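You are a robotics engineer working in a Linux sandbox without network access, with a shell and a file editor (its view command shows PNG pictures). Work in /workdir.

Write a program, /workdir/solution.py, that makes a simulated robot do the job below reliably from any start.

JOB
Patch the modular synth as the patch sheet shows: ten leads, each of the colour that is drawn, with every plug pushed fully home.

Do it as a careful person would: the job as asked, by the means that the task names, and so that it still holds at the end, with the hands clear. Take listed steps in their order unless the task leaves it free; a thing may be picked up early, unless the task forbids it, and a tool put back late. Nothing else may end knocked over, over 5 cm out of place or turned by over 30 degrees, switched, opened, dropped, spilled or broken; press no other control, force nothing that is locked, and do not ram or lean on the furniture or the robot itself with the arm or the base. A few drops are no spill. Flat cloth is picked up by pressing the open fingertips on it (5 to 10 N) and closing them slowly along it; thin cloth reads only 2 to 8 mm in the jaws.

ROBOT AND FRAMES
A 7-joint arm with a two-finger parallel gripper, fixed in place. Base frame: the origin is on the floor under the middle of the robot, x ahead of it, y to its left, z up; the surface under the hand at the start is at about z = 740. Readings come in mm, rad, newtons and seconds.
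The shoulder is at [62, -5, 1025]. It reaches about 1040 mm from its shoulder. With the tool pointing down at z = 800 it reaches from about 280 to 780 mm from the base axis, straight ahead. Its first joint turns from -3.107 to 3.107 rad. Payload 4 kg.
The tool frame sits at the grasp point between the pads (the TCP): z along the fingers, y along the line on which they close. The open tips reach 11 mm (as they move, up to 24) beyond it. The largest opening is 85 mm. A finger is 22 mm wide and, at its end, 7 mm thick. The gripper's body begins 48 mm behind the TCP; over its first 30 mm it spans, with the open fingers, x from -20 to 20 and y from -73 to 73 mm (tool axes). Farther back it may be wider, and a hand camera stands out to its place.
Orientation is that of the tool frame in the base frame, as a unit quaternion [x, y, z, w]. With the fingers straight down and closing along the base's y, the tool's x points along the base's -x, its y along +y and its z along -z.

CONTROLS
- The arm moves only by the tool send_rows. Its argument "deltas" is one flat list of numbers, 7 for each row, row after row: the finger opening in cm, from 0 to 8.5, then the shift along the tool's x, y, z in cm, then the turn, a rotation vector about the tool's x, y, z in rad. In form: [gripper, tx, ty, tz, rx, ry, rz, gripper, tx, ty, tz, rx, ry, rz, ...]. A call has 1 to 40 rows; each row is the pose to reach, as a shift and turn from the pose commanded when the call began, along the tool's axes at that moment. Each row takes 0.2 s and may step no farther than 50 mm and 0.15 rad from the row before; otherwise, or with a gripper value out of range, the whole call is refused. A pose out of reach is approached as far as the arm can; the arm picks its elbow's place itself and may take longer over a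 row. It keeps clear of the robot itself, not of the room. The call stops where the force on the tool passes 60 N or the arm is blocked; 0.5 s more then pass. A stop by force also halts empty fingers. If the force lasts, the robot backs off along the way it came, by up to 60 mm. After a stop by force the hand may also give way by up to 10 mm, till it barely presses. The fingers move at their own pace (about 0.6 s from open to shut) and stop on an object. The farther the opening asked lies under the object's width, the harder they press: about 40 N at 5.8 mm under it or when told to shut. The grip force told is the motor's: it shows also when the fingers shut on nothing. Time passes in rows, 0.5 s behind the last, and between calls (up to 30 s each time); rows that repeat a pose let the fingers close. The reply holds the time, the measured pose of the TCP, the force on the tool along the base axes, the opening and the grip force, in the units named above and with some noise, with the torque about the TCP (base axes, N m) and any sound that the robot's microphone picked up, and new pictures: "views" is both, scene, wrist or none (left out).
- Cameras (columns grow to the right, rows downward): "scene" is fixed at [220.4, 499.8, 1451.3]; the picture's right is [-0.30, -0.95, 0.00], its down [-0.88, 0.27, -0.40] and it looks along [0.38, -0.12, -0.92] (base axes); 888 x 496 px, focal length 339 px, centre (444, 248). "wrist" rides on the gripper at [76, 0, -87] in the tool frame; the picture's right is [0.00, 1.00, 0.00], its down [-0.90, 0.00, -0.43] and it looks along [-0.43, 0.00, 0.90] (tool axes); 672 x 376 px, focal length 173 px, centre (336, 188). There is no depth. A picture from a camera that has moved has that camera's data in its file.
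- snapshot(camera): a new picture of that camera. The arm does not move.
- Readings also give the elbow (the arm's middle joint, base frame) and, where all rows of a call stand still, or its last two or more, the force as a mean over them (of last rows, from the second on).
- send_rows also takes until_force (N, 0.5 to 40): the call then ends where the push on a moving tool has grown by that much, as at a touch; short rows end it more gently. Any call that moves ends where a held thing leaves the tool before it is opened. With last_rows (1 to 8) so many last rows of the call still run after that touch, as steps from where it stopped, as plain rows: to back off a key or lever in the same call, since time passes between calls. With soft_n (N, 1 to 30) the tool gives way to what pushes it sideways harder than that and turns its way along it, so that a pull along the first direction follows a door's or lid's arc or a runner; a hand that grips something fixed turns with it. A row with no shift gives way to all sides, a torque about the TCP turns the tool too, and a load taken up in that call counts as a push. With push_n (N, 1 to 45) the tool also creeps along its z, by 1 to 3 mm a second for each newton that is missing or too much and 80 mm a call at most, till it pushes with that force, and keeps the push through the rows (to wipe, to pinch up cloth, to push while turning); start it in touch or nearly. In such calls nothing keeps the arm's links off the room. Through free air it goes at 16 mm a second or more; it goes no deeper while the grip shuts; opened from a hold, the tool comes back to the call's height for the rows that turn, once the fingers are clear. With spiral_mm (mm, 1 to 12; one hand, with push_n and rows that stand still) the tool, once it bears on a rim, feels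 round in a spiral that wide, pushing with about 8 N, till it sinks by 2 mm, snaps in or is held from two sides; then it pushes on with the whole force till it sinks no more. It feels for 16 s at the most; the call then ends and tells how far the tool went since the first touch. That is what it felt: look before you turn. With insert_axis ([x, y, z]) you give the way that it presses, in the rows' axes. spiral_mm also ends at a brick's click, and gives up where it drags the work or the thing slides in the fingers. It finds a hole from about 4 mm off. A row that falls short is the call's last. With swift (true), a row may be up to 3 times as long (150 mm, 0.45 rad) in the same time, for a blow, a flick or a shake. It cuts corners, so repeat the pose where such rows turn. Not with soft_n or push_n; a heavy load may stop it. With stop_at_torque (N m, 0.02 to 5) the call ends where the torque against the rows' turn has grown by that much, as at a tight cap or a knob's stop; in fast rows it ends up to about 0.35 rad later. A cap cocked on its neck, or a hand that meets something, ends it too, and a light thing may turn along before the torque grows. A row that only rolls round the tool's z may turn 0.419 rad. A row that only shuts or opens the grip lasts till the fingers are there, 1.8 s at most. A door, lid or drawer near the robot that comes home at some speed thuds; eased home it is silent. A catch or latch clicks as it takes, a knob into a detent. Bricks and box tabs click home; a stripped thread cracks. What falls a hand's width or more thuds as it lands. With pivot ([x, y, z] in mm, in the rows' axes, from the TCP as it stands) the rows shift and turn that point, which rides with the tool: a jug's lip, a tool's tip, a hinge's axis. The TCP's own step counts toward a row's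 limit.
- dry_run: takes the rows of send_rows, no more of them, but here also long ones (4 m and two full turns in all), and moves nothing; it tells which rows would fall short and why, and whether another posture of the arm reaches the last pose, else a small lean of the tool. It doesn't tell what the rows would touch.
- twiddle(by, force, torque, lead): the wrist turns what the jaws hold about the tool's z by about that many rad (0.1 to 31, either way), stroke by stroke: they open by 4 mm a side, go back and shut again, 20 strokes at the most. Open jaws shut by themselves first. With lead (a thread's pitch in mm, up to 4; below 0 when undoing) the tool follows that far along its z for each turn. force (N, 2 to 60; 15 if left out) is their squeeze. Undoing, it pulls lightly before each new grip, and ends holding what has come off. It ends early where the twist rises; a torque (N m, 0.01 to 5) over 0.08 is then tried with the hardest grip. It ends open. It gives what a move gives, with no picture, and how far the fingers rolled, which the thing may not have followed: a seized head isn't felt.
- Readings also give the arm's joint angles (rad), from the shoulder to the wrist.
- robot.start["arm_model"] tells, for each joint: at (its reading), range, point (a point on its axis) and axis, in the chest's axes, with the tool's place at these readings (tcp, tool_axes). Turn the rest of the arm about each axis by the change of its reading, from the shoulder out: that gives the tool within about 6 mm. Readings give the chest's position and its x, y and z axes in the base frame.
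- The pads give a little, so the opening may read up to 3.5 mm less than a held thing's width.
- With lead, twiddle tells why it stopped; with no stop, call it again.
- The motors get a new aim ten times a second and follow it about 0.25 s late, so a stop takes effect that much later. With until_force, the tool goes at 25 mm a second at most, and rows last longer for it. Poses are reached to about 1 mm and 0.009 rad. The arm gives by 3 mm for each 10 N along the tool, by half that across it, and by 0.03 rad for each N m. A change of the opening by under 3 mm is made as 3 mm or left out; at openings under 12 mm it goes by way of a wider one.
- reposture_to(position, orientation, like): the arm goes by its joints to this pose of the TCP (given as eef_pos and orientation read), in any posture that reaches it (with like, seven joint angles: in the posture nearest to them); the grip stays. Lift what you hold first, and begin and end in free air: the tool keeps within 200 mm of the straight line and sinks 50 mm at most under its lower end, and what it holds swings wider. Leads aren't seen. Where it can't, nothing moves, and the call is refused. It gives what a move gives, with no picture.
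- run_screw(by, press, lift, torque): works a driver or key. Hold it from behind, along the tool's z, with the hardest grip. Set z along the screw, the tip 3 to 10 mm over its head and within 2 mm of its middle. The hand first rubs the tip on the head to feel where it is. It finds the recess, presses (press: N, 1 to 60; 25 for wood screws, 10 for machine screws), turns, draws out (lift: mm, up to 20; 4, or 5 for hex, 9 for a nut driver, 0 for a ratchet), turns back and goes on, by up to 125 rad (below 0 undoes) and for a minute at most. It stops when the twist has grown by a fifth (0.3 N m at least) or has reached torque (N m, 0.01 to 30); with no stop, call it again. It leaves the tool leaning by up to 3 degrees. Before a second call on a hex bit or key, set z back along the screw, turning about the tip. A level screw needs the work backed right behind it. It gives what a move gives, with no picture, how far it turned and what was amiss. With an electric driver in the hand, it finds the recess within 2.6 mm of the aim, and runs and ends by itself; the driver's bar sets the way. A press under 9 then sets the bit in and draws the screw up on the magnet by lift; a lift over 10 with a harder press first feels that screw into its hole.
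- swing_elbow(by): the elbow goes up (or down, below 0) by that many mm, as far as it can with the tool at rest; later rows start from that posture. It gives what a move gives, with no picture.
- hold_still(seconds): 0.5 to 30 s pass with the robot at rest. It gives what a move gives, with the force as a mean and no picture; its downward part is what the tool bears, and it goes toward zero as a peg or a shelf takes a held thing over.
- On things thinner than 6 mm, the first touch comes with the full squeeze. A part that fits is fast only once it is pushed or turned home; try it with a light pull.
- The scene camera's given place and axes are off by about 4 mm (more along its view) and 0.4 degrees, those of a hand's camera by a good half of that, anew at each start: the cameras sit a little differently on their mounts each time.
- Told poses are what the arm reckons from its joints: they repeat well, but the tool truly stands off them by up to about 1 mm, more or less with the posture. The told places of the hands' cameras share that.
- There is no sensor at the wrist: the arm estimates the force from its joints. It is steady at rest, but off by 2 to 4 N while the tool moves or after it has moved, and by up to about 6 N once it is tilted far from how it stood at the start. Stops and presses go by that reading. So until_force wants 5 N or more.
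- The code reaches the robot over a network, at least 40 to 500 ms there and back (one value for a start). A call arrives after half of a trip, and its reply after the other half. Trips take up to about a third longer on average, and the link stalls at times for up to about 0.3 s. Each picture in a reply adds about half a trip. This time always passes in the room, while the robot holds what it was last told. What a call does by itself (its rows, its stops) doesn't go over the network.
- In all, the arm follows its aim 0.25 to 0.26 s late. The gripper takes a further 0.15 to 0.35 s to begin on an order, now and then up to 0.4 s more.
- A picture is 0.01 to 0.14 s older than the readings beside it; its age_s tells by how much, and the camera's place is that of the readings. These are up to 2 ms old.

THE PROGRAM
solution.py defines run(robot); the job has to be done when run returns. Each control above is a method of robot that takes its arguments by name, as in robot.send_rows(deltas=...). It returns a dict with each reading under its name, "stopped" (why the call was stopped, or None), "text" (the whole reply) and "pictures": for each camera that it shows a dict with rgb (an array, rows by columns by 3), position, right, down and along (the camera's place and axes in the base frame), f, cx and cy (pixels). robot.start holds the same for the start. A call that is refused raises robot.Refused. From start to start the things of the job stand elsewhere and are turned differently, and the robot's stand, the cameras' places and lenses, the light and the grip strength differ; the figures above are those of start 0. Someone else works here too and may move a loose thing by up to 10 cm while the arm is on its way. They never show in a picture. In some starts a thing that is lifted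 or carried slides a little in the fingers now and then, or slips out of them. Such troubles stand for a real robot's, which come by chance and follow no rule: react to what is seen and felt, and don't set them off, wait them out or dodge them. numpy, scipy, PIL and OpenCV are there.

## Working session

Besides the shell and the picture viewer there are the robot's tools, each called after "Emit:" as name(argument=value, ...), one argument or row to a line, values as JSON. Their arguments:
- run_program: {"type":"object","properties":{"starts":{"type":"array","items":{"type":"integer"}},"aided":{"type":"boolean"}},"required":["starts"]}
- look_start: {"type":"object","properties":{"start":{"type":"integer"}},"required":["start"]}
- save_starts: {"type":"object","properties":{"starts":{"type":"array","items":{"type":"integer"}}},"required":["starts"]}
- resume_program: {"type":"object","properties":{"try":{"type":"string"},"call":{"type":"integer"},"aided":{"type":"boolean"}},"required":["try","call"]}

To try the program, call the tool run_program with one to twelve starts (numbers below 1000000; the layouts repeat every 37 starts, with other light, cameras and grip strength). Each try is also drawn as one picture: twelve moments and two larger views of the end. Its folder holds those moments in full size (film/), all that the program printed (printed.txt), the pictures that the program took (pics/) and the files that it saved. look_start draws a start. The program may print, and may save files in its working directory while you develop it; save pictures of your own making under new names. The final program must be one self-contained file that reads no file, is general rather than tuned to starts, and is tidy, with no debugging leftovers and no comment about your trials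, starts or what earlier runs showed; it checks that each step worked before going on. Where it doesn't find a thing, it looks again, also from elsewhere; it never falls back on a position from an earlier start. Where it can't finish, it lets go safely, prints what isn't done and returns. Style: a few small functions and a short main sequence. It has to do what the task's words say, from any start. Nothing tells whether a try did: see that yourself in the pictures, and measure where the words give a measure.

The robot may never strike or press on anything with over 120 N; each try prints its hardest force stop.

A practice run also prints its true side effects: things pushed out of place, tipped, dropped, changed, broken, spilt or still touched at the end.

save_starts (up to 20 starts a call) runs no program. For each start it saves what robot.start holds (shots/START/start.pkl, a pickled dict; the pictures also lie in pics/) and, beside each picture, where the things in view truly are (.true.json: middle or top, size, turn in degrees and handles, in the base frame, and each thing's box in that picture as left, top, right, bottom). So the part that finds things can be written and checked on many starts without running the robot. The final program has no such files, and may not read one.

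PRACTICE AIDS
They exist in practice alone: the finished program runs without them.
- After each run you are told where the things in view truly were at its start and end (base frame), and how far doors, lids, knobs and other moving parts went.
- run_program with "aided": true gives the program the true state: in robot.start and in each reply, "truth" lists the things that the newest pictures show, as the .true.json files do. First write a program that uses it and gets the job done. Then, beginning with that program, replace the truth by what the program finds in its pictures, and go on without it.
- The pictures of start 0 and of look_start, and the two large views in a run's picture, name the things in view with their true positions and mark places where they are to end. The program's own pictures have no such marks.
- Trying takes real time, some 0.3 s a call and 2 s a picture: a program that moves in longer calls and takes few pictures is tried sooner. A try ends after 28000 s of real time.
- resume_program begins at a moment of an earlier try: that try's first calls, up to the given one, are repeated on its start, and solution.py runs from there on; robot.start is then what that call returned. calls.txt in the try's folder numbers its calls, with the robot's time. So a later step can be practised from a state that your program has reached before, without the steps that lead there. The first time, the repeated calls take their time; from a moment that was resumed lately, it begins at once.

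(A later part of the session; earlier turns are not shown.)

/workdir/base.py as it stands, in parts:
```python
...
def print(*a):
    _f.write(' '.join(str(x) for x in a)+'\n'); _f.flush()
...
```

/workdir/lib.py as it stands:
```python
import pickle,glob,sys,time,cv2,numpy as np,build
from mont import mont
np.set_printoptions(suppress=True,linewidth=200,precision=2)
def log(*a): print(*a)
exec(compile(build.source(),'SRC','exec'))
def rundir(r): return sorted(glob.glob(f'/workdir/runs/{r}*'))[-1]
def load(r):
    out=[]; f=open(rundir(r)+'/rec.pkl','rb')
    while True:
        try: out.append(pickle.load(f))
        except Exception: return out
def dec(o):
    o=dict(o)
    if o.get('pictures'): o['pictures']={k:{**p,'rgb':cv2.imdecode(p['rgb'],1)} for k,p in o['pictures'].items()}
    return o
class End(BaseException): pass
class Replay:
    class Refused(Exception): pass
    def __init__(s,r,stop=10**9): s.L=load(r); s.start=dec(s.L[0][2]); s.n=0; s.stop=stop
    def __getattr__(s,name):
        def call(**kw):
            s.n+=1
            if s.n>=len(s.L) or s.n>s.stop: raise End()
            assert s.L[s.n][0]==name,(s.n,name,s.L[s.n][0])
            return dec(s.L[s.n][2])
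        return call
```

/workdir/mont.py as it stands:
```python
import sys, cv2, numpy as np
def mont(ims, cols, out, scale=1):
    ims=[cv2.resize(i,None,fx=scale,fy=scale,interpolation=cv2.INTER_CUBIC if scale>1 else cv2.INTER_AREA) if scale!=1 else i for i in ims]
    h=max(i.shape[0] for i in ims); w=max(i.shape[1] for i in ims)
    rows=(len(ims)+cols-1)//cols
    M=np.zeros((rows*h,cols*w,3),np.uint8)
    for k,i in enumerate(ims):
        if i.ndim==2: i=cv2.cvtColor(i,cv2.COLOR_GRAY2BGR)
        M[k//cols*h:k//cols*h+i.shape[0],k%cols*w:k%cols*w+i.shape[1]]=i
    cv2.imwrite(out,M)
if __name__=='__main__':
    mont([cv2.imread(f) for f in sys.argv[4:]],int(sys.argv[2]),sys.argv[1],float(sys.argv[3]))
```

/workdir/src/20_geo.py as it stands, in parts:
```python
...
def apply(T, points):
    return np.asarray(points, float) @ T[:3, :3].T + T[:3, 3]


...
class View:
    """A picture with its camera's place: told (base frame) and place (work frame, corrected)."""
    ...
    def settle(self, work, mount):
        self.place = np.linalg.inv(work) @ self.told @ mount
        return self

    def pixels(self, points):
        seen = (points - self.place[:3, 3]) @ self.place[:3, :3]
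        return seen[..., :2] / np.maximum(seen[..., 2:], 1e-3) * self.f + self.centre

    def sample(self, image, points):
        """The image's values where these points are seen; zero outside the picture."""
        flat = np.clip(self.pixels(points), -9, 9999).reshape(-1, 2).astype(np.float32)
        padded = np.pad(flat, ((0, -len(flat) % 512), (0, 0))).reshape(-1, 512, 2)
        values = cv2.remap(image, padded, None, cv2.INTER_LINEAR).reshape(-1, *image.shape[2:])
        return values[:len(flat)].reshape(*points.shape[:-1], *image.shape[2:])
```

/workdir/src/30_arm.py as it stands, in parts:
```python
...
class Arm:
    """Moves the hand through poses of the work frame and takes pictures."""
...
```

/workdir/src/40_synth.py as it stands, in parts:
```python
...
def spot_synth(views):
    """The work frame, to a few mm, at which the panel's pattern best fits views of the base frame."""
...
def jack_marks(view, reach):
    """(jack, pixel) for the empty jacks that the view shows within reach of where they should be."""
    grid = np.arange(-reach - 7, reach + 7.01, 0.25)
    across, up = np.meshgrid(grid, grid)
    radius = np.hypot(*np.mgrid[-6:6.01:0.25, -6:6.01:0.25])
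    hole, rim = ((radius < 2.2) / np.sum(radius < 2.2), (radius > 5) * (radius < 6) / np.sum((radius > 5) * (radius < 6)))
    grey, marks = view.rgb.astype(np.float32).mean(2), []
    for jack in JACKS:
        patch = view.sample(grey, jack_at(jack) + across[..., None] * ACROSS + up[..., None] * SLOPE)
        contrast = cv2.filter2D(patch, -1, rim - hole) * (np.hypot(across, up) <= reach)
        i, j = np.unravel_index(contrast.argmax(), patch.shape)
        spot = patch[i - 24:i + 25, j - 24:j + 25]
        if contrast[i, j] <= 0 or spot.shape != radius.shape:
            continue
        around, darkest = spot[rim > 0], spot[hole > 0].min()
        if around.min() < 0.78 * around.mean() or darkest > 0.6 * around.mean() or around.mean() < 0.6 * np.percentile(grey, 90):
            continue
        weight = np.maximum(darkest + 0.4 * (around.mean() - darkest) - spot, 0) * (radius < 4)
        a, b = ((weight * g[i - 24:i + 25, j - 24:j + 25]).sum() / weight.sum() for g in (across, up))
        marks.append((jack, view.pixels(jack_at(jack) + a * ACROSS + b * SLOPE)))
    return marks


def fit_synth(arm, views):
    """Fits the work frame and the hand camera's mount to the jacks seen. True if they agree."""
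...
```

View /workdir/v/a.png

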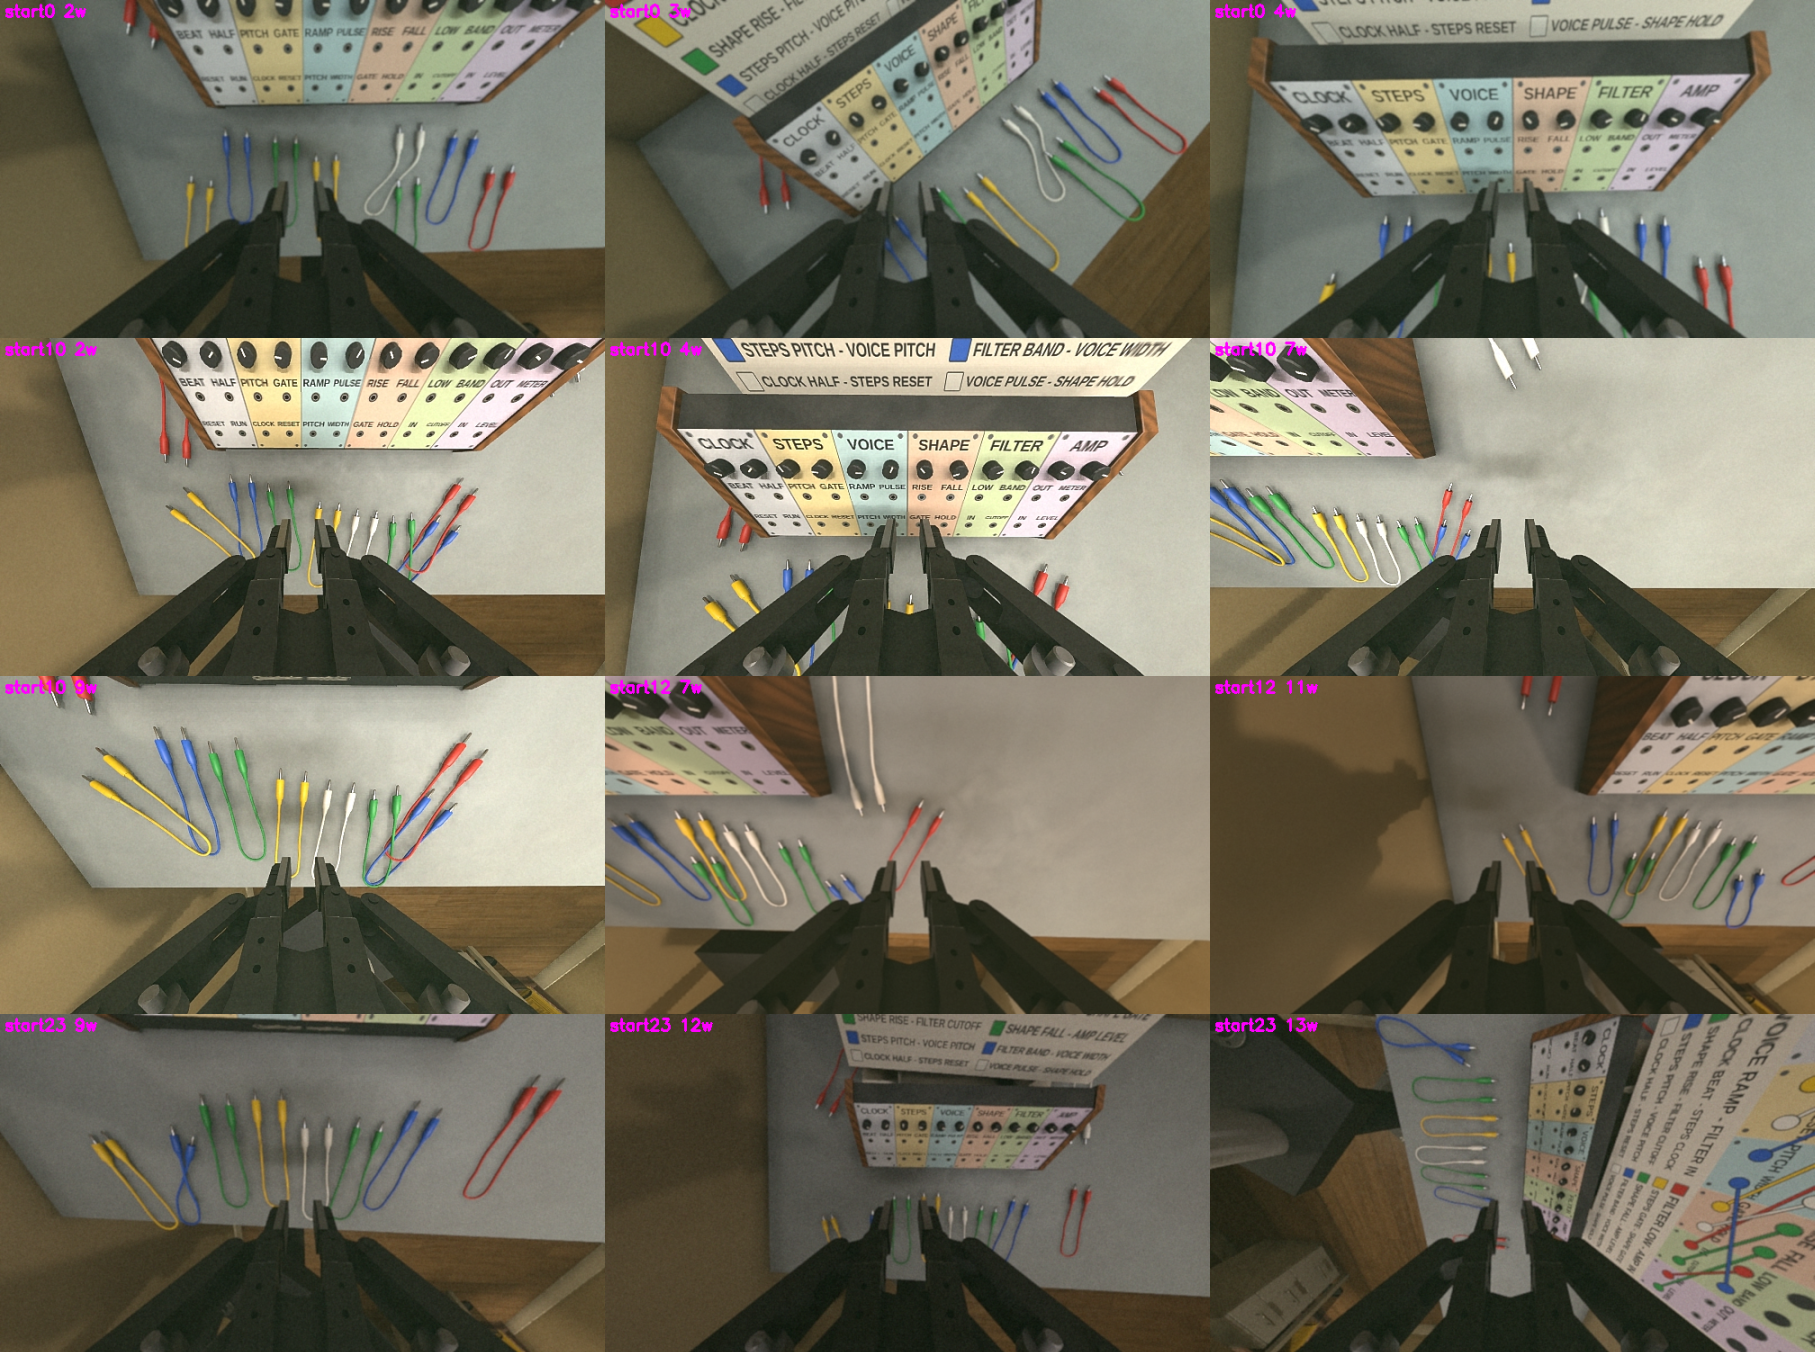

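```bash
cd /workdir; sed -i 's/darkest > 0.6 \* around.mean()/darkest > 0.8 * around.mean()/' src/40_synth.py; cat > t6.py <<'E'
from lib import *
import json
S={}
for s in (0,1,3,8,10,12,23):
    L=load(f'007_start{s}'); r=Replay(f'007_start{s}'); arm=Arm(r); arm.work=spot_synth([View(p) for p in r.start['pictures'].values()])
    V=[View(dec(l[2])['pictures']['wrist']) for l in L[1:] if 'wrist' in (l[2].get('pictures') or {})]
    print(s,fit_synth(arm,V[:5])); [v.settle(arm.work,arm.mount) for v in V]
    P={}
    for c in ('scene','wrist'):
        for th in json.load(open(f'shots/{s}/pics/000_{c}.true.json'))['things']:
            if 'plug' in th['name']: P[tuple(th['centre'])]=(th['name'].split()[0],np.radians(th['yaw']-90))
    S[s]=(arm.work,arm.mount,V,P)
    v=V[7]; g=np.mgrid[-220:-40:5,-300:300:5,0:1].reshape(3,-1).T; T=np.median(v.sample(v.rgb,g),0)
    out={}
    for c,(n,y) in P.items():
        p=apply(np.linalg.inv(arm.work),np.array(c)+[0,0,.5]); px=v.pixels(p)
        if 0<px[0]<670 and 0<px[1]<200: out[n]=(v.sample(v.rgb.astype(np.float32),p[None])[0]/T).round(2)
    print(T,out)
pickle.dump(S,open('S.pkl','wb'))
E
sed -i 's/^exec(compile(build.source(),.SRC.,.exec.))/exec(compile(build.source(),"SRC","exec"))/' lib.py; python3 t6.py
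```

```text
0 False
[111. 118. 109.] {'yellow': array([0.66, 0.61, 0.43]), 'blue': array([0.41, 0.64, 1.21]), 'green': array([0.53, 1.05, 0.62])}
fit [ 1.65 -1.48 -0.38  0.   -0.09  0.45  4.25  0.   -0.01  0.  ] 111 0.21
1 True
[127. 118. 105.] {'yellow': array([0.94, 0.94, 0.94]), 'blue': array([0.66, 1.16, 0.76]), 'green': array([0.98, 0.99, 0.98])}
fit [-1.24  0.21  1.24 -0.01 -0.79  0.18  1.71 -0.    0.    0.  ] 98 0.09
3 True
[120. 116. 103.] {'yellow': array([1.33, 1.08, 0.32]), 'blue': array([0.43, 0.63, 1.25]), 'green': array([0.43, 0.96, 0.51])}
fit [-3.3   0.22 -0.8   0.    0.75  0.15 -2.25 -0.   -0.    0.  ] 110 0.09
8 True
[109. 107.  96.] {'yellow': array([1.41, 1.15, 0.35]), 'blue': array([0.48, 0.71, 1.35]), 'red': array([1.26, 0.54, 0.49]), 'green': array([0.55, 1.15, 0.67])}
fit [ 1.97  0.12 -1.19 -0.01 -0.29  3.85  2.9  -0.    0.    0.  ] 96 0.22
10 True
[176. 175. 158.] {'yellow': array([1.41, 1.19, 0.26]), 'blue': array([0.48, 0.7 , 1.31]), 'red': array([1.4 , 0.7 , 0.67]), 'green': array([0.58, 1.15, 0.68])}
fit [ 1.65 -1.48 -0.38  0.   -0.09  0.45  4.25  0.   -0.01  0.  ] 111 0.21
12 True
[127. 118. 105.] {'yellow': array([1.26, 1.04, 0.26]), 'blue': array([0.48, 0.7 , 1.28]), 'green': array([0.42, 0.9 , 0.49])}
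fit [-0.34 -0.74  1.34 -0.03 -0.06 -1.16 -2.03  0.    0.01  0.01] 112 0.13
23 True
[107. 105.  97.] {'yellow': array([1.4 , 1.14, 0.34]), 'blue': array([0.4 , 0.63, 1.21]), 'green': array([0.54, 1.08, 0.64])}
```

```bash
cd /workdir && ls && for f in src/*.py; do echo "#### $f"; cat $f; done
```

```text
S.pkl
base.py
build.py
coarse.pkl
dev_head.py
exp.py
fit0.py
lib.py
m_survey.py
mont.py
pics
runs
shots
show.py
solution.py
src
start0
t1.py
t2.py
t3.py
t4.py
t5.py
t6.py
v
x1.pkl
#### src/10_head.py
"""Patch the modular synth: ten leads, each plug found by eye, picked up and pushed home.

Lengths are in mm and angles in rad. The work frame has its origin on the table under the middle
of the lower jack row, x towards the back, y to the left and z up. A hand pose is
(x, y, z, yaw, roll, tilt): at yaw 0 the hand camera is on the far side, and tilt swings the
fingertips towards the camera's side.
"""
import itertools

import cv2
import numpy as np
from scipy.optimize import least_squares
from scipy.spatial.transform import Rotation

deg = np.radians
UP = np.array([0.0, 0.0, 1.0])

# The synth: its panel slopes by 45 degrees and has two rows of twelve jacks.
TABLE_Z, JACK_Z, JACK_PITCH, ROW_PITCH = 740.0, 51.5, 30.0, 42.0
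ACROSS = np.array([0.0, -1.0, 0.0])
SLOPE = np.array([1.0, 0.0, 1.0]) / np.sqrt(2)
NORMAL = np.array([-1.0, 0.0, 1.0]) / np.sqrt(2)
LOWER, UPPER = 0, 1
JACKS = [(row, column) for row in (LOWER, UPPER) for column in range(12)]
MODULE_TINTS = [(190, 194, 197), (226, 202, 135), (160, 195, 195), (226, 180, 150), (185, 205, 145), (200, 180, 200)]

#### src/20_geo.py

# ---------------------------------------------------------------- geometry

def unit(v):
    return v / np.linalg.norm(v, axis=-1, keepdims=True)


def wrap(angle):
    return (angle + np.pi) % (2 * np.pi) - np.pi


def rigid(rotation, shift):
    T = np.eye(4)
    T[:3, :3], T[:3, 3] = rotation, shift
    return T


def upright(x, y, z, yaw):
    return rigid(Rotation.from_euler("z", yaw).as_matrix(), (x, y, z))


def apply(T, points):
    return np.asarray(points, float) @ T[:3, :3].T + T[:3, 3]


def matrix(pose):
    turn = Rotation.from_euler("ZXY", [pose[3], pose[4], -pose[5]]).as_matrix()
    return rigid(turn * [1, -1, -1], pose[:3])


def pose_of(T, yaw_near=0.0):
    yaw, roll, tilt = Rotation.from_matrix(T[:3, :3] * [1, -1, -1]).as_euler("ZXY")
    return np.r_[T[:3, 3], yaw_near + wrap(yaw - yaw_near), roll, -tilt]


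def shifted(pose, by):
    return np.r_[pose[:3] + by, pose[3:]]


def between(poses, step=40.0, turn=0.13):
    """The poses on straight lines through the given ones, without the first."""
    out = []
    for a, b in zip(poses, poses[1:]):
        n = int(np.ceil(max(np.linalg.norm((b - a)[:3]) / step, np.abs(b - a)[3:].sum() / turn / 1.1, 1e-9)))
        out += [a + (b - a) * k / n for k in range(1, n + 1)]
    return out


def on_panel(across, up, out=0.0):
    across, up, out = (np.asarray(v, float)[..., None] for v in (across, up, out))
    return JACK_Z * UP + across * ACROSS + up * SLOPE + out * NORMAL


def jack_at(jack, out=0.0):
    return on_panel((jack[1] - 5.5) * JACK_PITCH, jack[0] * ROW_PITCH, out)


# ---------------------------------------------------------------- pictures

class View:
    """A picture with its camera's place: told (base frame) and place (work frame, corrected)."""

    def __init__(self, picture):
        self.rgb = np.asarray(picture["rgb"])
        self.f, self.centre = picture["f"], np.array([picture["cx"], picture["cy"]]) - 0.5
        axes = np.column_stack([picture["right"], picture["down"], picture["along"]])
        self.told = self.place = rigid(axes, picture["position"])

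    def settle(self, work, mount):
        self.place = np.linalg.inv(work) @ self.told @ mount
        return self

    def pixels(self, points):
        seen = (points - self.place[:3, 3]) @ self.place[:3, :3]
        return seen[..., :2] / np.maximum(seen[..., 2:], 1e-3) * self.f + self.centre

    def sample(self, image, points):
        """The image's values where these points are seen; zero outside the picture."""
        flat = np.clip(self.pixels(points), -9, 9999).reshape(-1, 2).astype(np.float32)
        padded = np.pad(flat, ((0, -len(flat) % 512), (0, 0))).reshape(-1, 512, 2)
        values = cv2.remap(image, padded, None, cv2.INTER_LINEAR).reshape(-1, *image.shape[2:])
        return values[:len(flat)].reshape(*points.shape[:-1], *image.shape[2:])

#### src/30_arm.py

# ---------------------------------------------------------------- the arm

class Trouble(Exception):
    """A step that did not work out; the caller may try it in another way."""


class Joints:
    """The arm's kinematics, to foresee the postures that straight moves lead to."""

    def __init__(self, start):
        model, chest = start["arm_model"], np.array(start["chest position"])
        self.at, self.limit = np.array(model["at"]), np.array(model["range"])
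        self.points, self.axes = np.array(model["point"]) + chest, np.array(model["axis"])
        self.tool = rigid(np.array(model["tool_axes"]).T, model["tcp"] + chest)
        self.cross = np.cross(np.eye(3), self.axes[:, None])

    def forward(self, q):
        d = (q - self.at)[:, None, None]
        turns = np.eye(3) + np.sin(d) * self.cross + (1 - np.cos(d)) * self.cross @ self.cross
        R, t, points, axes = np.eye(3), np.zeros(3), [], []
        for turn, point, axis in zip(turns, self.points, self.axes):
            points.append(R @ point + t)
            axes.append(R @ axis)
            R = R @ turn
            t = points[-1] - R @ point
        return rigid(R, t) @ self.tool, np.array(points), np.array(axes)

    def towards(self, q, goal):
        """The posture near q that reaches the goal and its joints' places, or None."""
        free = np.ones(7)
        low, high = self.limit[:, 0] + 0.02, self.limit[:, 1] - 0.02
        for _ in range(8):
            T, points, axes = self.forward(q)
            error = np.r_[(goal - T)[:3, 3] / 1000, np.cross(T[:3, :3].T, goal[:3, :3].T).sum(0) / 2]
            if np.abs(error).max() < 1e-3:
                return q, points
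            J = np.vstack([np.cross(axes, T[:3, 3] - points).T / 1000, axes.T]) * free
            q = q + J.T @ np.linalg.solve(J @ J.T + 1e-5 * np.eye(6), error)
            free[(q < low) | (q > high)] = 0
            q = np.clip(q, low, high)
        return None


class Arm:
    """Moves the hand through poses of the work frame and takes pictures."""

    def __init__(self, robot):
        self.robot, self.joints = robot, Joints(robot.start)
        self.work, self.mount, self.opening = np.eye(4), np.eye(4), 85.0
        self.read(robot.start)
        self.aim = self.told

    def read(self, reply):
        self.reply, self.q = reply, np.array(reply["joint angles"])
        self.told = rigid(Rotation.from_quat(reply["orientation"]).as_matrix(), reply["eef_pos"])
        self.width = reply["grip_width"]

    @property
    def hand(self):
        return np.linalg.inv(self.work) @ self.told

    @property
    def pose(self):
        return pose_of(np.linalg.inv(self.work) @ self.aim, self.q[6])

    @property
    def force(self):
        return self.work[:3, :3].T @ self.reply.get("mean force", self.reply["ft_force"])

    def rows(self, poses, look=False, **options):
        """One call through these poses. True if nothing stopped it."""
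        goals = [self.work @ matrix(pose) for pose in poses]
        deltas = []
        for goal in goals:
            step = np.linalg.inv(self.aim) @ goal
            deltas += [self.opening / 10, *step[:3, 3] / 10, *Rotation.from_matrix(step[:3, :3]).as_rotvec()]
        self.read(self.robot.send_rows(deltas=[float(v) for v in deltas], views="wrist" if look else "none", **options))
        miss = np.linalg.inv(goals[-1]) @ self.told
        off = np.linalg.norm(miss[:3, 3]) > 14 or Rotation.from_matrix(miss[:3, :3]).magnitude() > 0.06
        arrived = not (self.reply["stopped"] or off)
        self.aim = goals[-1] if arrived else self.told
        return arrived

    def go(self, *poses, opening=None, step=40.0, look=False):
        """Moves through the poses in free air; with look, returns the hand camera's view."""
        self.opening = self.opening if opening is None else opening
        path = between([self.pose, *poses], step) or [self.pose]
        while path:
            turned = np.cumsum(np.abs(np.diff([self.pose, *path], axis=0))[:, 3:].sum(1))
            n = min(40, np.sum(turned < 2.8))
            if not self.rows(path[:n], look and n == len(path)):
                raise Trouble(f"the move fell short ({self.reply['stopped']})")
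            path = path[n:]
        return self.view() if look else None

    def view(self):
        return View(self.reply["pictures"]["wrist"]).settle(self.work, self.mount)

    def foresee(self, poses, q=None):
        """The postures and the joints' places along straight moves through the poses, or None."""
        q, steps = self.q if q is None else q, []
        for pose in between(poses, 50.0, 0.2):
            reached = self.joints.towards(q, self.work @ matrix(pose))
            if reached is None:
                return None
            q = reached[0]
            steps.append((pose, q, apply(np.linalg.inv(self.work), reached[1])))
        return steps

#### src/40_synth.py

# ---------------------------------------------------------------- finding the synth

def tones(rgb):
    """Brightness and two colour differences, as logarithms."""
    r, g, b = np.moveaxis(np.log(np.asarray(rgb, np.float32) + 12), -1, 0)
    return np.stack([0.12 * (r + g + b), r - g, b - g], -1)


def panel_pattern():
    """Points on the synth's front and the tones that they show, without their mean."""
    spots = [(60 * m - 150 + a, up, MODULE_TINTS[m]) for m in range(6) for a in (-20, 0, 20) for up in (-12, 24, 50)]
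    spots += [(a, up, (45, 48, 42)) for a in range(-150, 151, 30) for up in (-30, 113)]
    spots += [(a, up, (115, 75, 45)) for a in (-186, 186) for up in (0, 40, 80)]
    across, up, colours = zip(*spots)
    pattern = tones(colours) - tones(colours).mean(0)
    return on_panel(across, up), pattern / np.linalg.norm(pattern)


def spot_synth(views):
    """The work frame, to a few mm, at which the panel's pattern best fits views of the base frame."""
    points, pattern = panel_pattern()
    images = [cv2.GaussianBlur(tones(view.rgb), (0, 0), 1.2) for view in views]

    def best_at(places, yaw):
        spread, score = apply(upright(0, 0, TABLE_Z, yaw), points) + np.pad(places, ((0, 0), (0, 1)))[:, None], 0
        for view, image in zip(views, images):
            seen = view.sample(image, spread)
            seen -= seen.mean(1, keepdims=True)
            score = score + np.maximum((seen * pattern).sum((1, 2)) / (np.linalg.norm(seen, axis=(1, 2)) + 0.2), 0) ** 2
        return score.max(), *places[score.argmax()], yaw

    grid = np.mgrid[-200:900:16, -800:900:16].reshape(2, -1).T
    grid = grid[np.hypot(*grid.T) < 900]
    rough = sorted(best_at(grid[grid @ [np.cos(yaw), np.sin(yaw)] > 350], yaw) for yaw in deg(np.arange(-90, 91, 5)))
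    near = np.mgrid[-14:15:2, -14:15:2].reshape(2, -1).T
    score, x, y, yaw = max(best_at(near + (x, y), yaw + turn) for _, x, y, yaw in rough[-4:] for turn in deg(np.arange(-4, 5)))
    return upright(x, y, TABLE_Z, yaw) if score > 0.4 else None


def jack_marks(view, reach):
    """(jack, pixel) for the empty jacks that the view shows within reach of where they should be."""
    grid = np.arange(-reach - 7, reach + 7.01, 0.25)
    across, up = np.meshgrid(grid, grid)
    radius = np.hypot(*np.mgrid[-6:6.01:0.25, -6:6.01:0.25])
    hole, rim = ((radius < 2.2) / np.sum(radius < 2.2), (radius > 5) * (radius < 6) / np.sum((radius > 5) * (radius < 6)))
    grey, marks = view.rgb.astype(np.float32).mean(2), []
    for jack in JACKS:
        patch = view.sample(grey, jack_at(jack) + across[..., None] * ACROSS + up[..., None] * SLOPE)
        contrast = cv2.filter2D(patch, -1, rim - hole) * (np.hypot(across, up) <= reach)
        i, j = np.unravel_index(contrast.argmax(), patch.shape)
        spot = patch[i - 24:i + 25, j - 24:j + 25]
        if contrast[i, j] <= 0 or spot.shape != radius.shape:
            continue
        around, darkest = spot[rim > 0], spot[hole > 0].min()
        if around.min() < 0.78 * around.mean() or darkest > 0.8 * around.mean() or around.mean() < 0.6 * np.percentile(grey, 90):
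            continue
        weight = np.maximum(darkest + 0.4 * (around.mean() - darkest) - spot, 0) * (radius < 4)
        a, b = ((weight * g[i - 24:i + 25, j - 24:j + 25]).sum() / weight.sum() for g in (across, up))
        marks.append((jack, view.pixels(jack_at(jack) + a * ACROSS + b * SLOPE)))
    return marks


def fit_synth(arm, views):
    """Fits the work frame and the hand camera's mount to the jacks seen. True if they agree."""
    def frames(x):
        return start @ upright(*x[:4]), rigid(Rotation.from_rotvec(x[7:]).as_matrix(), x[4:7])

    def misses(x):
        work, mount = frames(x)
        off = [view.settle(work, mount).pixels(points) - pixels for view, points, pixels in seen]
        return np.r_[np.concatenate(off).ravel(), x[2] / 2, x[4:7] / 2, x[7:] / 0.004]

    start, x = arm.work, np.zeros(10)
    for reach in (7.0, 3.0, 1.5):
        found = [(view, jack_marks(view.settle(*frames(x)), reach)) for view in views]
        seen = [(view, np.array([jack_at(j) for j, _ in marks]), np.array([p for _, p in marks])) for view, marks in found if marks]
        if sum(len(points) for _, points, _ in seen) < 12:
            return False
        fit = least_squares(misses, x, loss="soft_l1", f_scale=0.3)
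        x = fit.x
    log("fit", x.round(3), len(fit.fun) // 2, np.median(np.abs(fit.fun)).round(2))  #DEV
    arm.work, arm.mount = frames(x)
    return np.median(np.abs(fit.fun)) < 0.5
```

```bash
cd /workdir && for f in build.py dev_head.py lib.py show.py m_survey.py t6.py; do echo "#### $f"; cat $f; done; ls runs runs/007_start0
```

```text
#### build.py
import sys,glob,re
def source(dev=True,main=None):
    fs=sorted(glob.glob('/workdir/src/*.py'))
    s=''.join(open(f).read() for f in fs)
    if not dev:
        return ''.join(l for l in s.splitlines(True) if '#DEV' not in l)
    s+='\n'+(open(main).read() if main else '')
    return s
if __name__=='__main__':
    if sys.argv[1]=='final': s=source(False)
    else: s=open('dev_head.py').read()+source(True,sys.argv[2] if len(sys.argv)>2 else None)+'\n_run=run\ndef run(robot):\n    _run(Rec(robot))\n'
    compile(s,'s','exec'); open('solution.py','w').write(s)
#### dev_head.py
import pickle as _pk, time as _time, os as _os
import numpy as _np, cv2 as _cv
_np.set_printoptions(suppress=True, linewidth=200, precision=2)
_f = open('dbg.txt', 'w'); _n = [0, 0.]; _t0 = _time.time()
def log(*a):
    _f.write(f'[{_n[0]} {_n[1]:.0f}s {_time.time()-_t0:.0f}r] ' + ' '.join(str(x) for x in a) + '\n'); _f.flush()
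class Rec:
    def __init__(s, robot):
        s.r = robot; s.Refused = robot.Refused; s.start = robot.start; s.f = open('rec.pkl', 'wb'); s.put('start', {}, robot.start)
    def put(s, name, kw, o):
        o = dict(o)
        if o.get('pictures'):
            o['pictures'] = {k: {**p, 'rgb': _cv.imencode('.png', p['rgb'])[1]} for k, p in o['pictures'].items()}
        _pk.dump((name, kw, o), s.f); s.f.flush(); _n[1] = o.get('clock', _n[1])
    def __getattr__(s, name):
        def call(**kw):
            o = getattr(s.r, name)(**kw); _n[0] += 1; s.put(name, kw, o); return o
        return call
#### lib.py
import pickle,glob,sys,time,cv2,numpy as np,build
from mont import mont
np.set_printoptions(suppress=True,linewidth=200,precision=2)
def log(*a): print(*a)
exec(compile(build.source(),"SRC","exec"))
def rundir(r): return sorted(glob.glob(f'/workdir/runs/{r}*'))[-1]
def load(r):
    out=[]; f=open(rundir(r)+'/rec.pkl','rb')
    while True:
        try: out.append(pickle.load(f))
        except Exception: return out
def dec(o):
    o=dict(o)
    if o.get('pictures'): o['pictures']={k:{**p,'rgb':cv2.imdecode(p['rgb'],1)} for k,p in o['pictures'].items()}
    return o
class End(BaseException): pass
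class Replay:
    class Refused(Exception): pass
    def __init__(s,r,stop=10**9): s.L=load(r); s.start=dec(s.L[0][2]); s.n=0; s.stop=stop
    def __getattr__(s,name):
        def call(**kw):
            s.n+=1
            if s.n>=len(s.L) or s.n>s.stop: raise End()
            assert s.L[s.n][0]==name,(s.n,name,s.L[s.n][0])
            return dec(s.L[s.n][2])
        return call
#### show.py
from lib import *
# show.py run cols scale items(12w,13s,...) ; item may be run/12w
L={}; ims=[]
for it in sys.argv[4:]:
    r=sys.argv[1]
    if '/' in it: r,it=it.split('/')
    if r not in L: L[r]=load(r)
    it,*crop=it.split(':')
    pics=dec(L[r][int(it[:-1])][2]).get('pictures') or {}
    k='wrist' if it[-1]=='w' else 'scene'
    if k not in pics: continue
    im=pics[k]['rgb'][...,::-1].copy()
    if crop:
        c=list(map(int,crop[0].split(','))); im=cv2.resize(im[c[1]:c[3],c[0]:c[2]],None,fx=672/(c[2]-c[0]),fy=672/(c[2]-c[0]),interpolation=cv2.INTER_CUBIC)
    cv2.putText(im,r[4:]+' '+it,(5,18),0,.6,(255,0,255),2); ims.append(im)
mont(ims,int(sys.argv[2]),'v/a.png',float(sys.argv[3]))
#### m_survey.py
def run(robot):
    arm=Arm(robot)
    arm.work=spot_synth([View(p) for p in robot.start['pictures'].values()])
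    log(arm.pose,arm.q)
    P=lambda x,y,z,a=0,r=0,t=0: np.r_[x,y,z,deg([a,r,t])]
    arm.go(P(-130,0,300,60),opening=20)
    views=[]
    for p in [P(-90,60,170,0,0,10),P(-40,120,150,-40,0,35),P(-10,0,130,0,0,30),P(-40,-120,150,40,0,35),P(-90,-60,150,70,0,5),
        P(-60,-300,150),P(-200,-250,150),P(-170,0,150),P(-200,230,150),P(-60,290,170),P(-60,100,260,0,0,20),P(-50,0,290,90,0,0),P(-20,-30,290,90,35,0),P(-20,-130,290,70,45,0)]:
        st=arm.foresee([arm.pose,p])
        if st is None: log('no',p); continue
        views.append(arm.go(p,look=True)); log(p,arm.q,(arm.q-st[-1][1]),arm.hand[:3,3]-p[:3])
    log(fit_synth(arm,views[:5]))
    log(robot.dry_run(deltas=[2,0,0,3,0,0,0, 2,0,0,90,0,0,0]))
    robot.snapshot(camera='scene')
#### t6.py
from lib import *
import json
S={}
for s in (0,1,3,8,10,12,23):
    L=load(f'007_start{s}'); r=Replay(f'007_start{s}'); arm=Arm(r); arm.work=spot_synth([View(p) for p in r.start['pictures'].values()])
    V=[View(dec(l[2])['pictures']['wrist']) for l in L[1:] if 'wrist' in (l[2].get('pictures') or {})]
    print(s,fit_synth(arm,V[:5])); [v.settle(arm.work,arm.mount) for v in V]
    P={}
    for c in ('scene','wrist'):
        for th in json.load(open(f'shots/{s}/pics/000_{c}.true.json'))['things']:
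            if 'plug' in th['name']: P[tuple(th['centre'])]=(th['name'].split()[0],np.radians(th['yaw']-90))
    S[s]=(arm.work,arm.mount,V,P)
    v=V[7]; g=np.mgrid[-220:-40:5,-300:300:5,0:1].reshape(3,-1).T; T=np.median(v.sample(v.rgb,g),0)
    out={}
    for c,(n,y) in P.items():
        p=apply(np.linalg.inv(arm.work),np.array(c)+[0,0,.5]); px=v.pixels(p)
        if 0<px[0]<670 and 0<px[1]<200: out[n]=(v.sample(v.rgb.astype(np.float32),p[None])[0]/T).round(2)
    print(T,out)
pickle.dump(S,open('S.pkl','wb'))
runs:
002_start4
004_start1
005_start1
006_start1
007_start0
007_start1
007_start10
007_start12
007_start23
007_start3
007_start8

runs/007_start0:
calls.txt
dbg.txt
film
film.png
pics
printed.txt
rec.pkl
solution.py
```

View /workdir/start0/pics/000_scene.png

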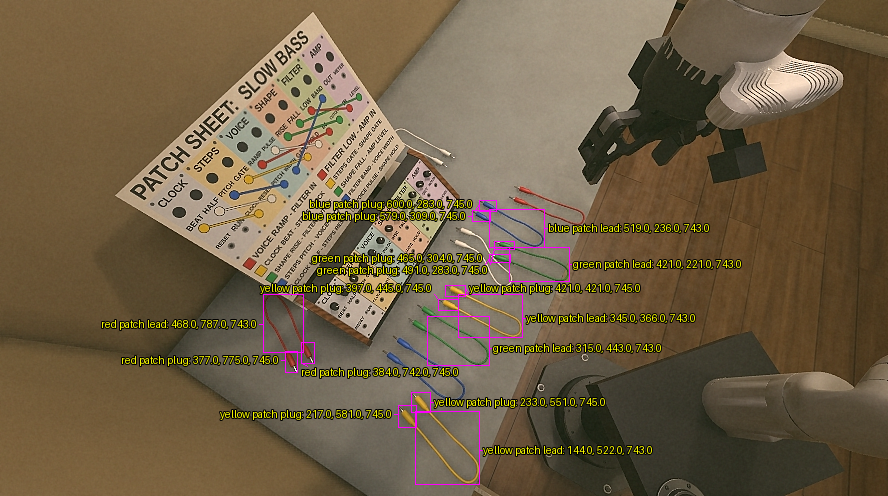

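```bash
cd /workdir && sed -i "s|^def rundir.*|def rundir(r): return ([d for d in [f'/workdir/runs/{r}'] if glob.glob(d)] or sorted(glob.glob(f'/workdir/runs/*{r}')) or sorted(glob.glob(f'/workdir/runs/{r}*')))[-1]|" lib.py && python3 show.py 007_start0 2 1 2w 4w 9w 13w && cat runs/007_start0/dbg.txt
```

```text
[0 0s 2r] [-251.72 -134.45  379.7     2.39    0.     -0.  ] [ 0.34  0.24 -0.3   1.36  0.07  1.55  2.51]
[2 6s 6r] [-90.    60.   170.     0.     0.     0.17] [ 1.08  0.63  0.16  1.45 -0.08  0.91 -0.15] [ 0.01 -0.    0.02  0.   -0.02  0.    0.02] [-0.09 -0.6  -0.3 ]
[3 9s 8r] [-40.   120.   150.    -0.7    0.     0.61] [ 1.68  0.88  0.72  1.39  0.04  0.76 -1.21] [-0. -0. -0.  0. -0. -0.  0.] [-0.07  0.09  0.  ]
[4 11s 9r] [-10.     0.   130.     0.     0.     0.52] [ 0.9   0.68  0.03  1.65  0.15  0.3  -0.26] [ 0.    0.    0.   -0.    0.02  0.   -0.02] [-0.2   0.35 -0.2 ]
[5 13s 11r] [ -40.   -120.    150.      0.7     0.      0.61] [-0.1   0.9  -0.9   1.57  0.3   0.55  0.78] [ 0.   -0.    0.    0.01 -0.01 -0.01  0.01] [-0.33  2.56  0.6 ]
[6 15s 12r] [-90.   -60.   150.     1.22   0.     0.09] [ 0.32  0.85 -0.77  1.32  0.52  1.15  0.87] [ 0.   -0.    0.01  0.   -0.   -0.   -0.  ] [-0.24  0.17 -0.9 ]
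[7 18s 14r] [ -60. -300.  150.    0.    0.    0.] [ 0.21  0.96 -0.41  0.89  0.34  1.35  0.21] [ 0.01 -0.    0.02  0.   -0.01 -0.    0.01] [-0.25  1.37 -0.2 ]
[8 20s 15r] [-200. -250.  150.    0.    0.    0.] [ 0.06  0.64 -0.48  1.57  0.33  1.01  0.12] [-0.01  0.   -0.01 -0.    0.01  0.01 -0.01] [ 0.08 -0.02 -0.3 ]
[9 23s 17r] [-170.    0.  150.    0.    0.    0.] [ 0.58  0.62 -0.46  1.59  0.31  1.   -0.38] [ 0.   -0.    0.01 -0.   -0.01  0.    0.02] [-0.05 -1.27  0.4 ]
[10 25s 19r] [-200.  230.  150.    0.    0.    0.] [ 1.06  0.73 -0.46  1.39  0.34  1.1  -0.82] [-0.01  0.   -0.01 -0.    0.01  0.   -0.01] [ 0.4  -0.94  0.2 ]
[11 28s 20r] [-60. 290. 170.   0.   0.   0.] [ 1.21  1.12 -0.39  0.46  0.35  1.59 -0.62] [ 0.   -0.    0.01  0.   -0.02 -0.    0.01] [-0.19 -0.88  0.2 ]
[12 30s 22r] [-60.   100.   260.     0.     0.     0.35] [ 0.82  0.58 -0.42  1.33  0.43  0.99 -0.58] [-0.01  0.01 -0.02 -0.01  0.01  0.01 -0.  ] [0.32 0.23 0.1 ]
[13 34s 24r] [-50.     0.   290.     1.57   0.     0.  ] [ 0.61  0.85 -0.76  0.76  0.55  1.67  1.22] [ 0.01 -0.01  0.03  0.01 -0.02 -0.01  0.01] [-0.11  0.51  0.1 ]
[13 34s 24r] no [-20.   -30.   290.     1.57   0.61   0.  ]
[13 34s 24r] no [ -20.   -130.    290.      1.22    0.79    0.  ]
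[13 34s 24r] False
[14 34s 25r] {'stopped': None, 'text': 'would fall short: row 2 (row 2: joint 2, 4 at its end (1 is at the shoulder); short by 169.0 mm and 0.0 rad; no clear posture reaches the last pose from here)', 'would fall short': 'row 2 (row 2: joint 2, 4 at its end (1 is at the shoulder); short by 169.0 mm and 0.0 rad; no clear posture reaches the last pose from here)', 'pictures': {}}
```

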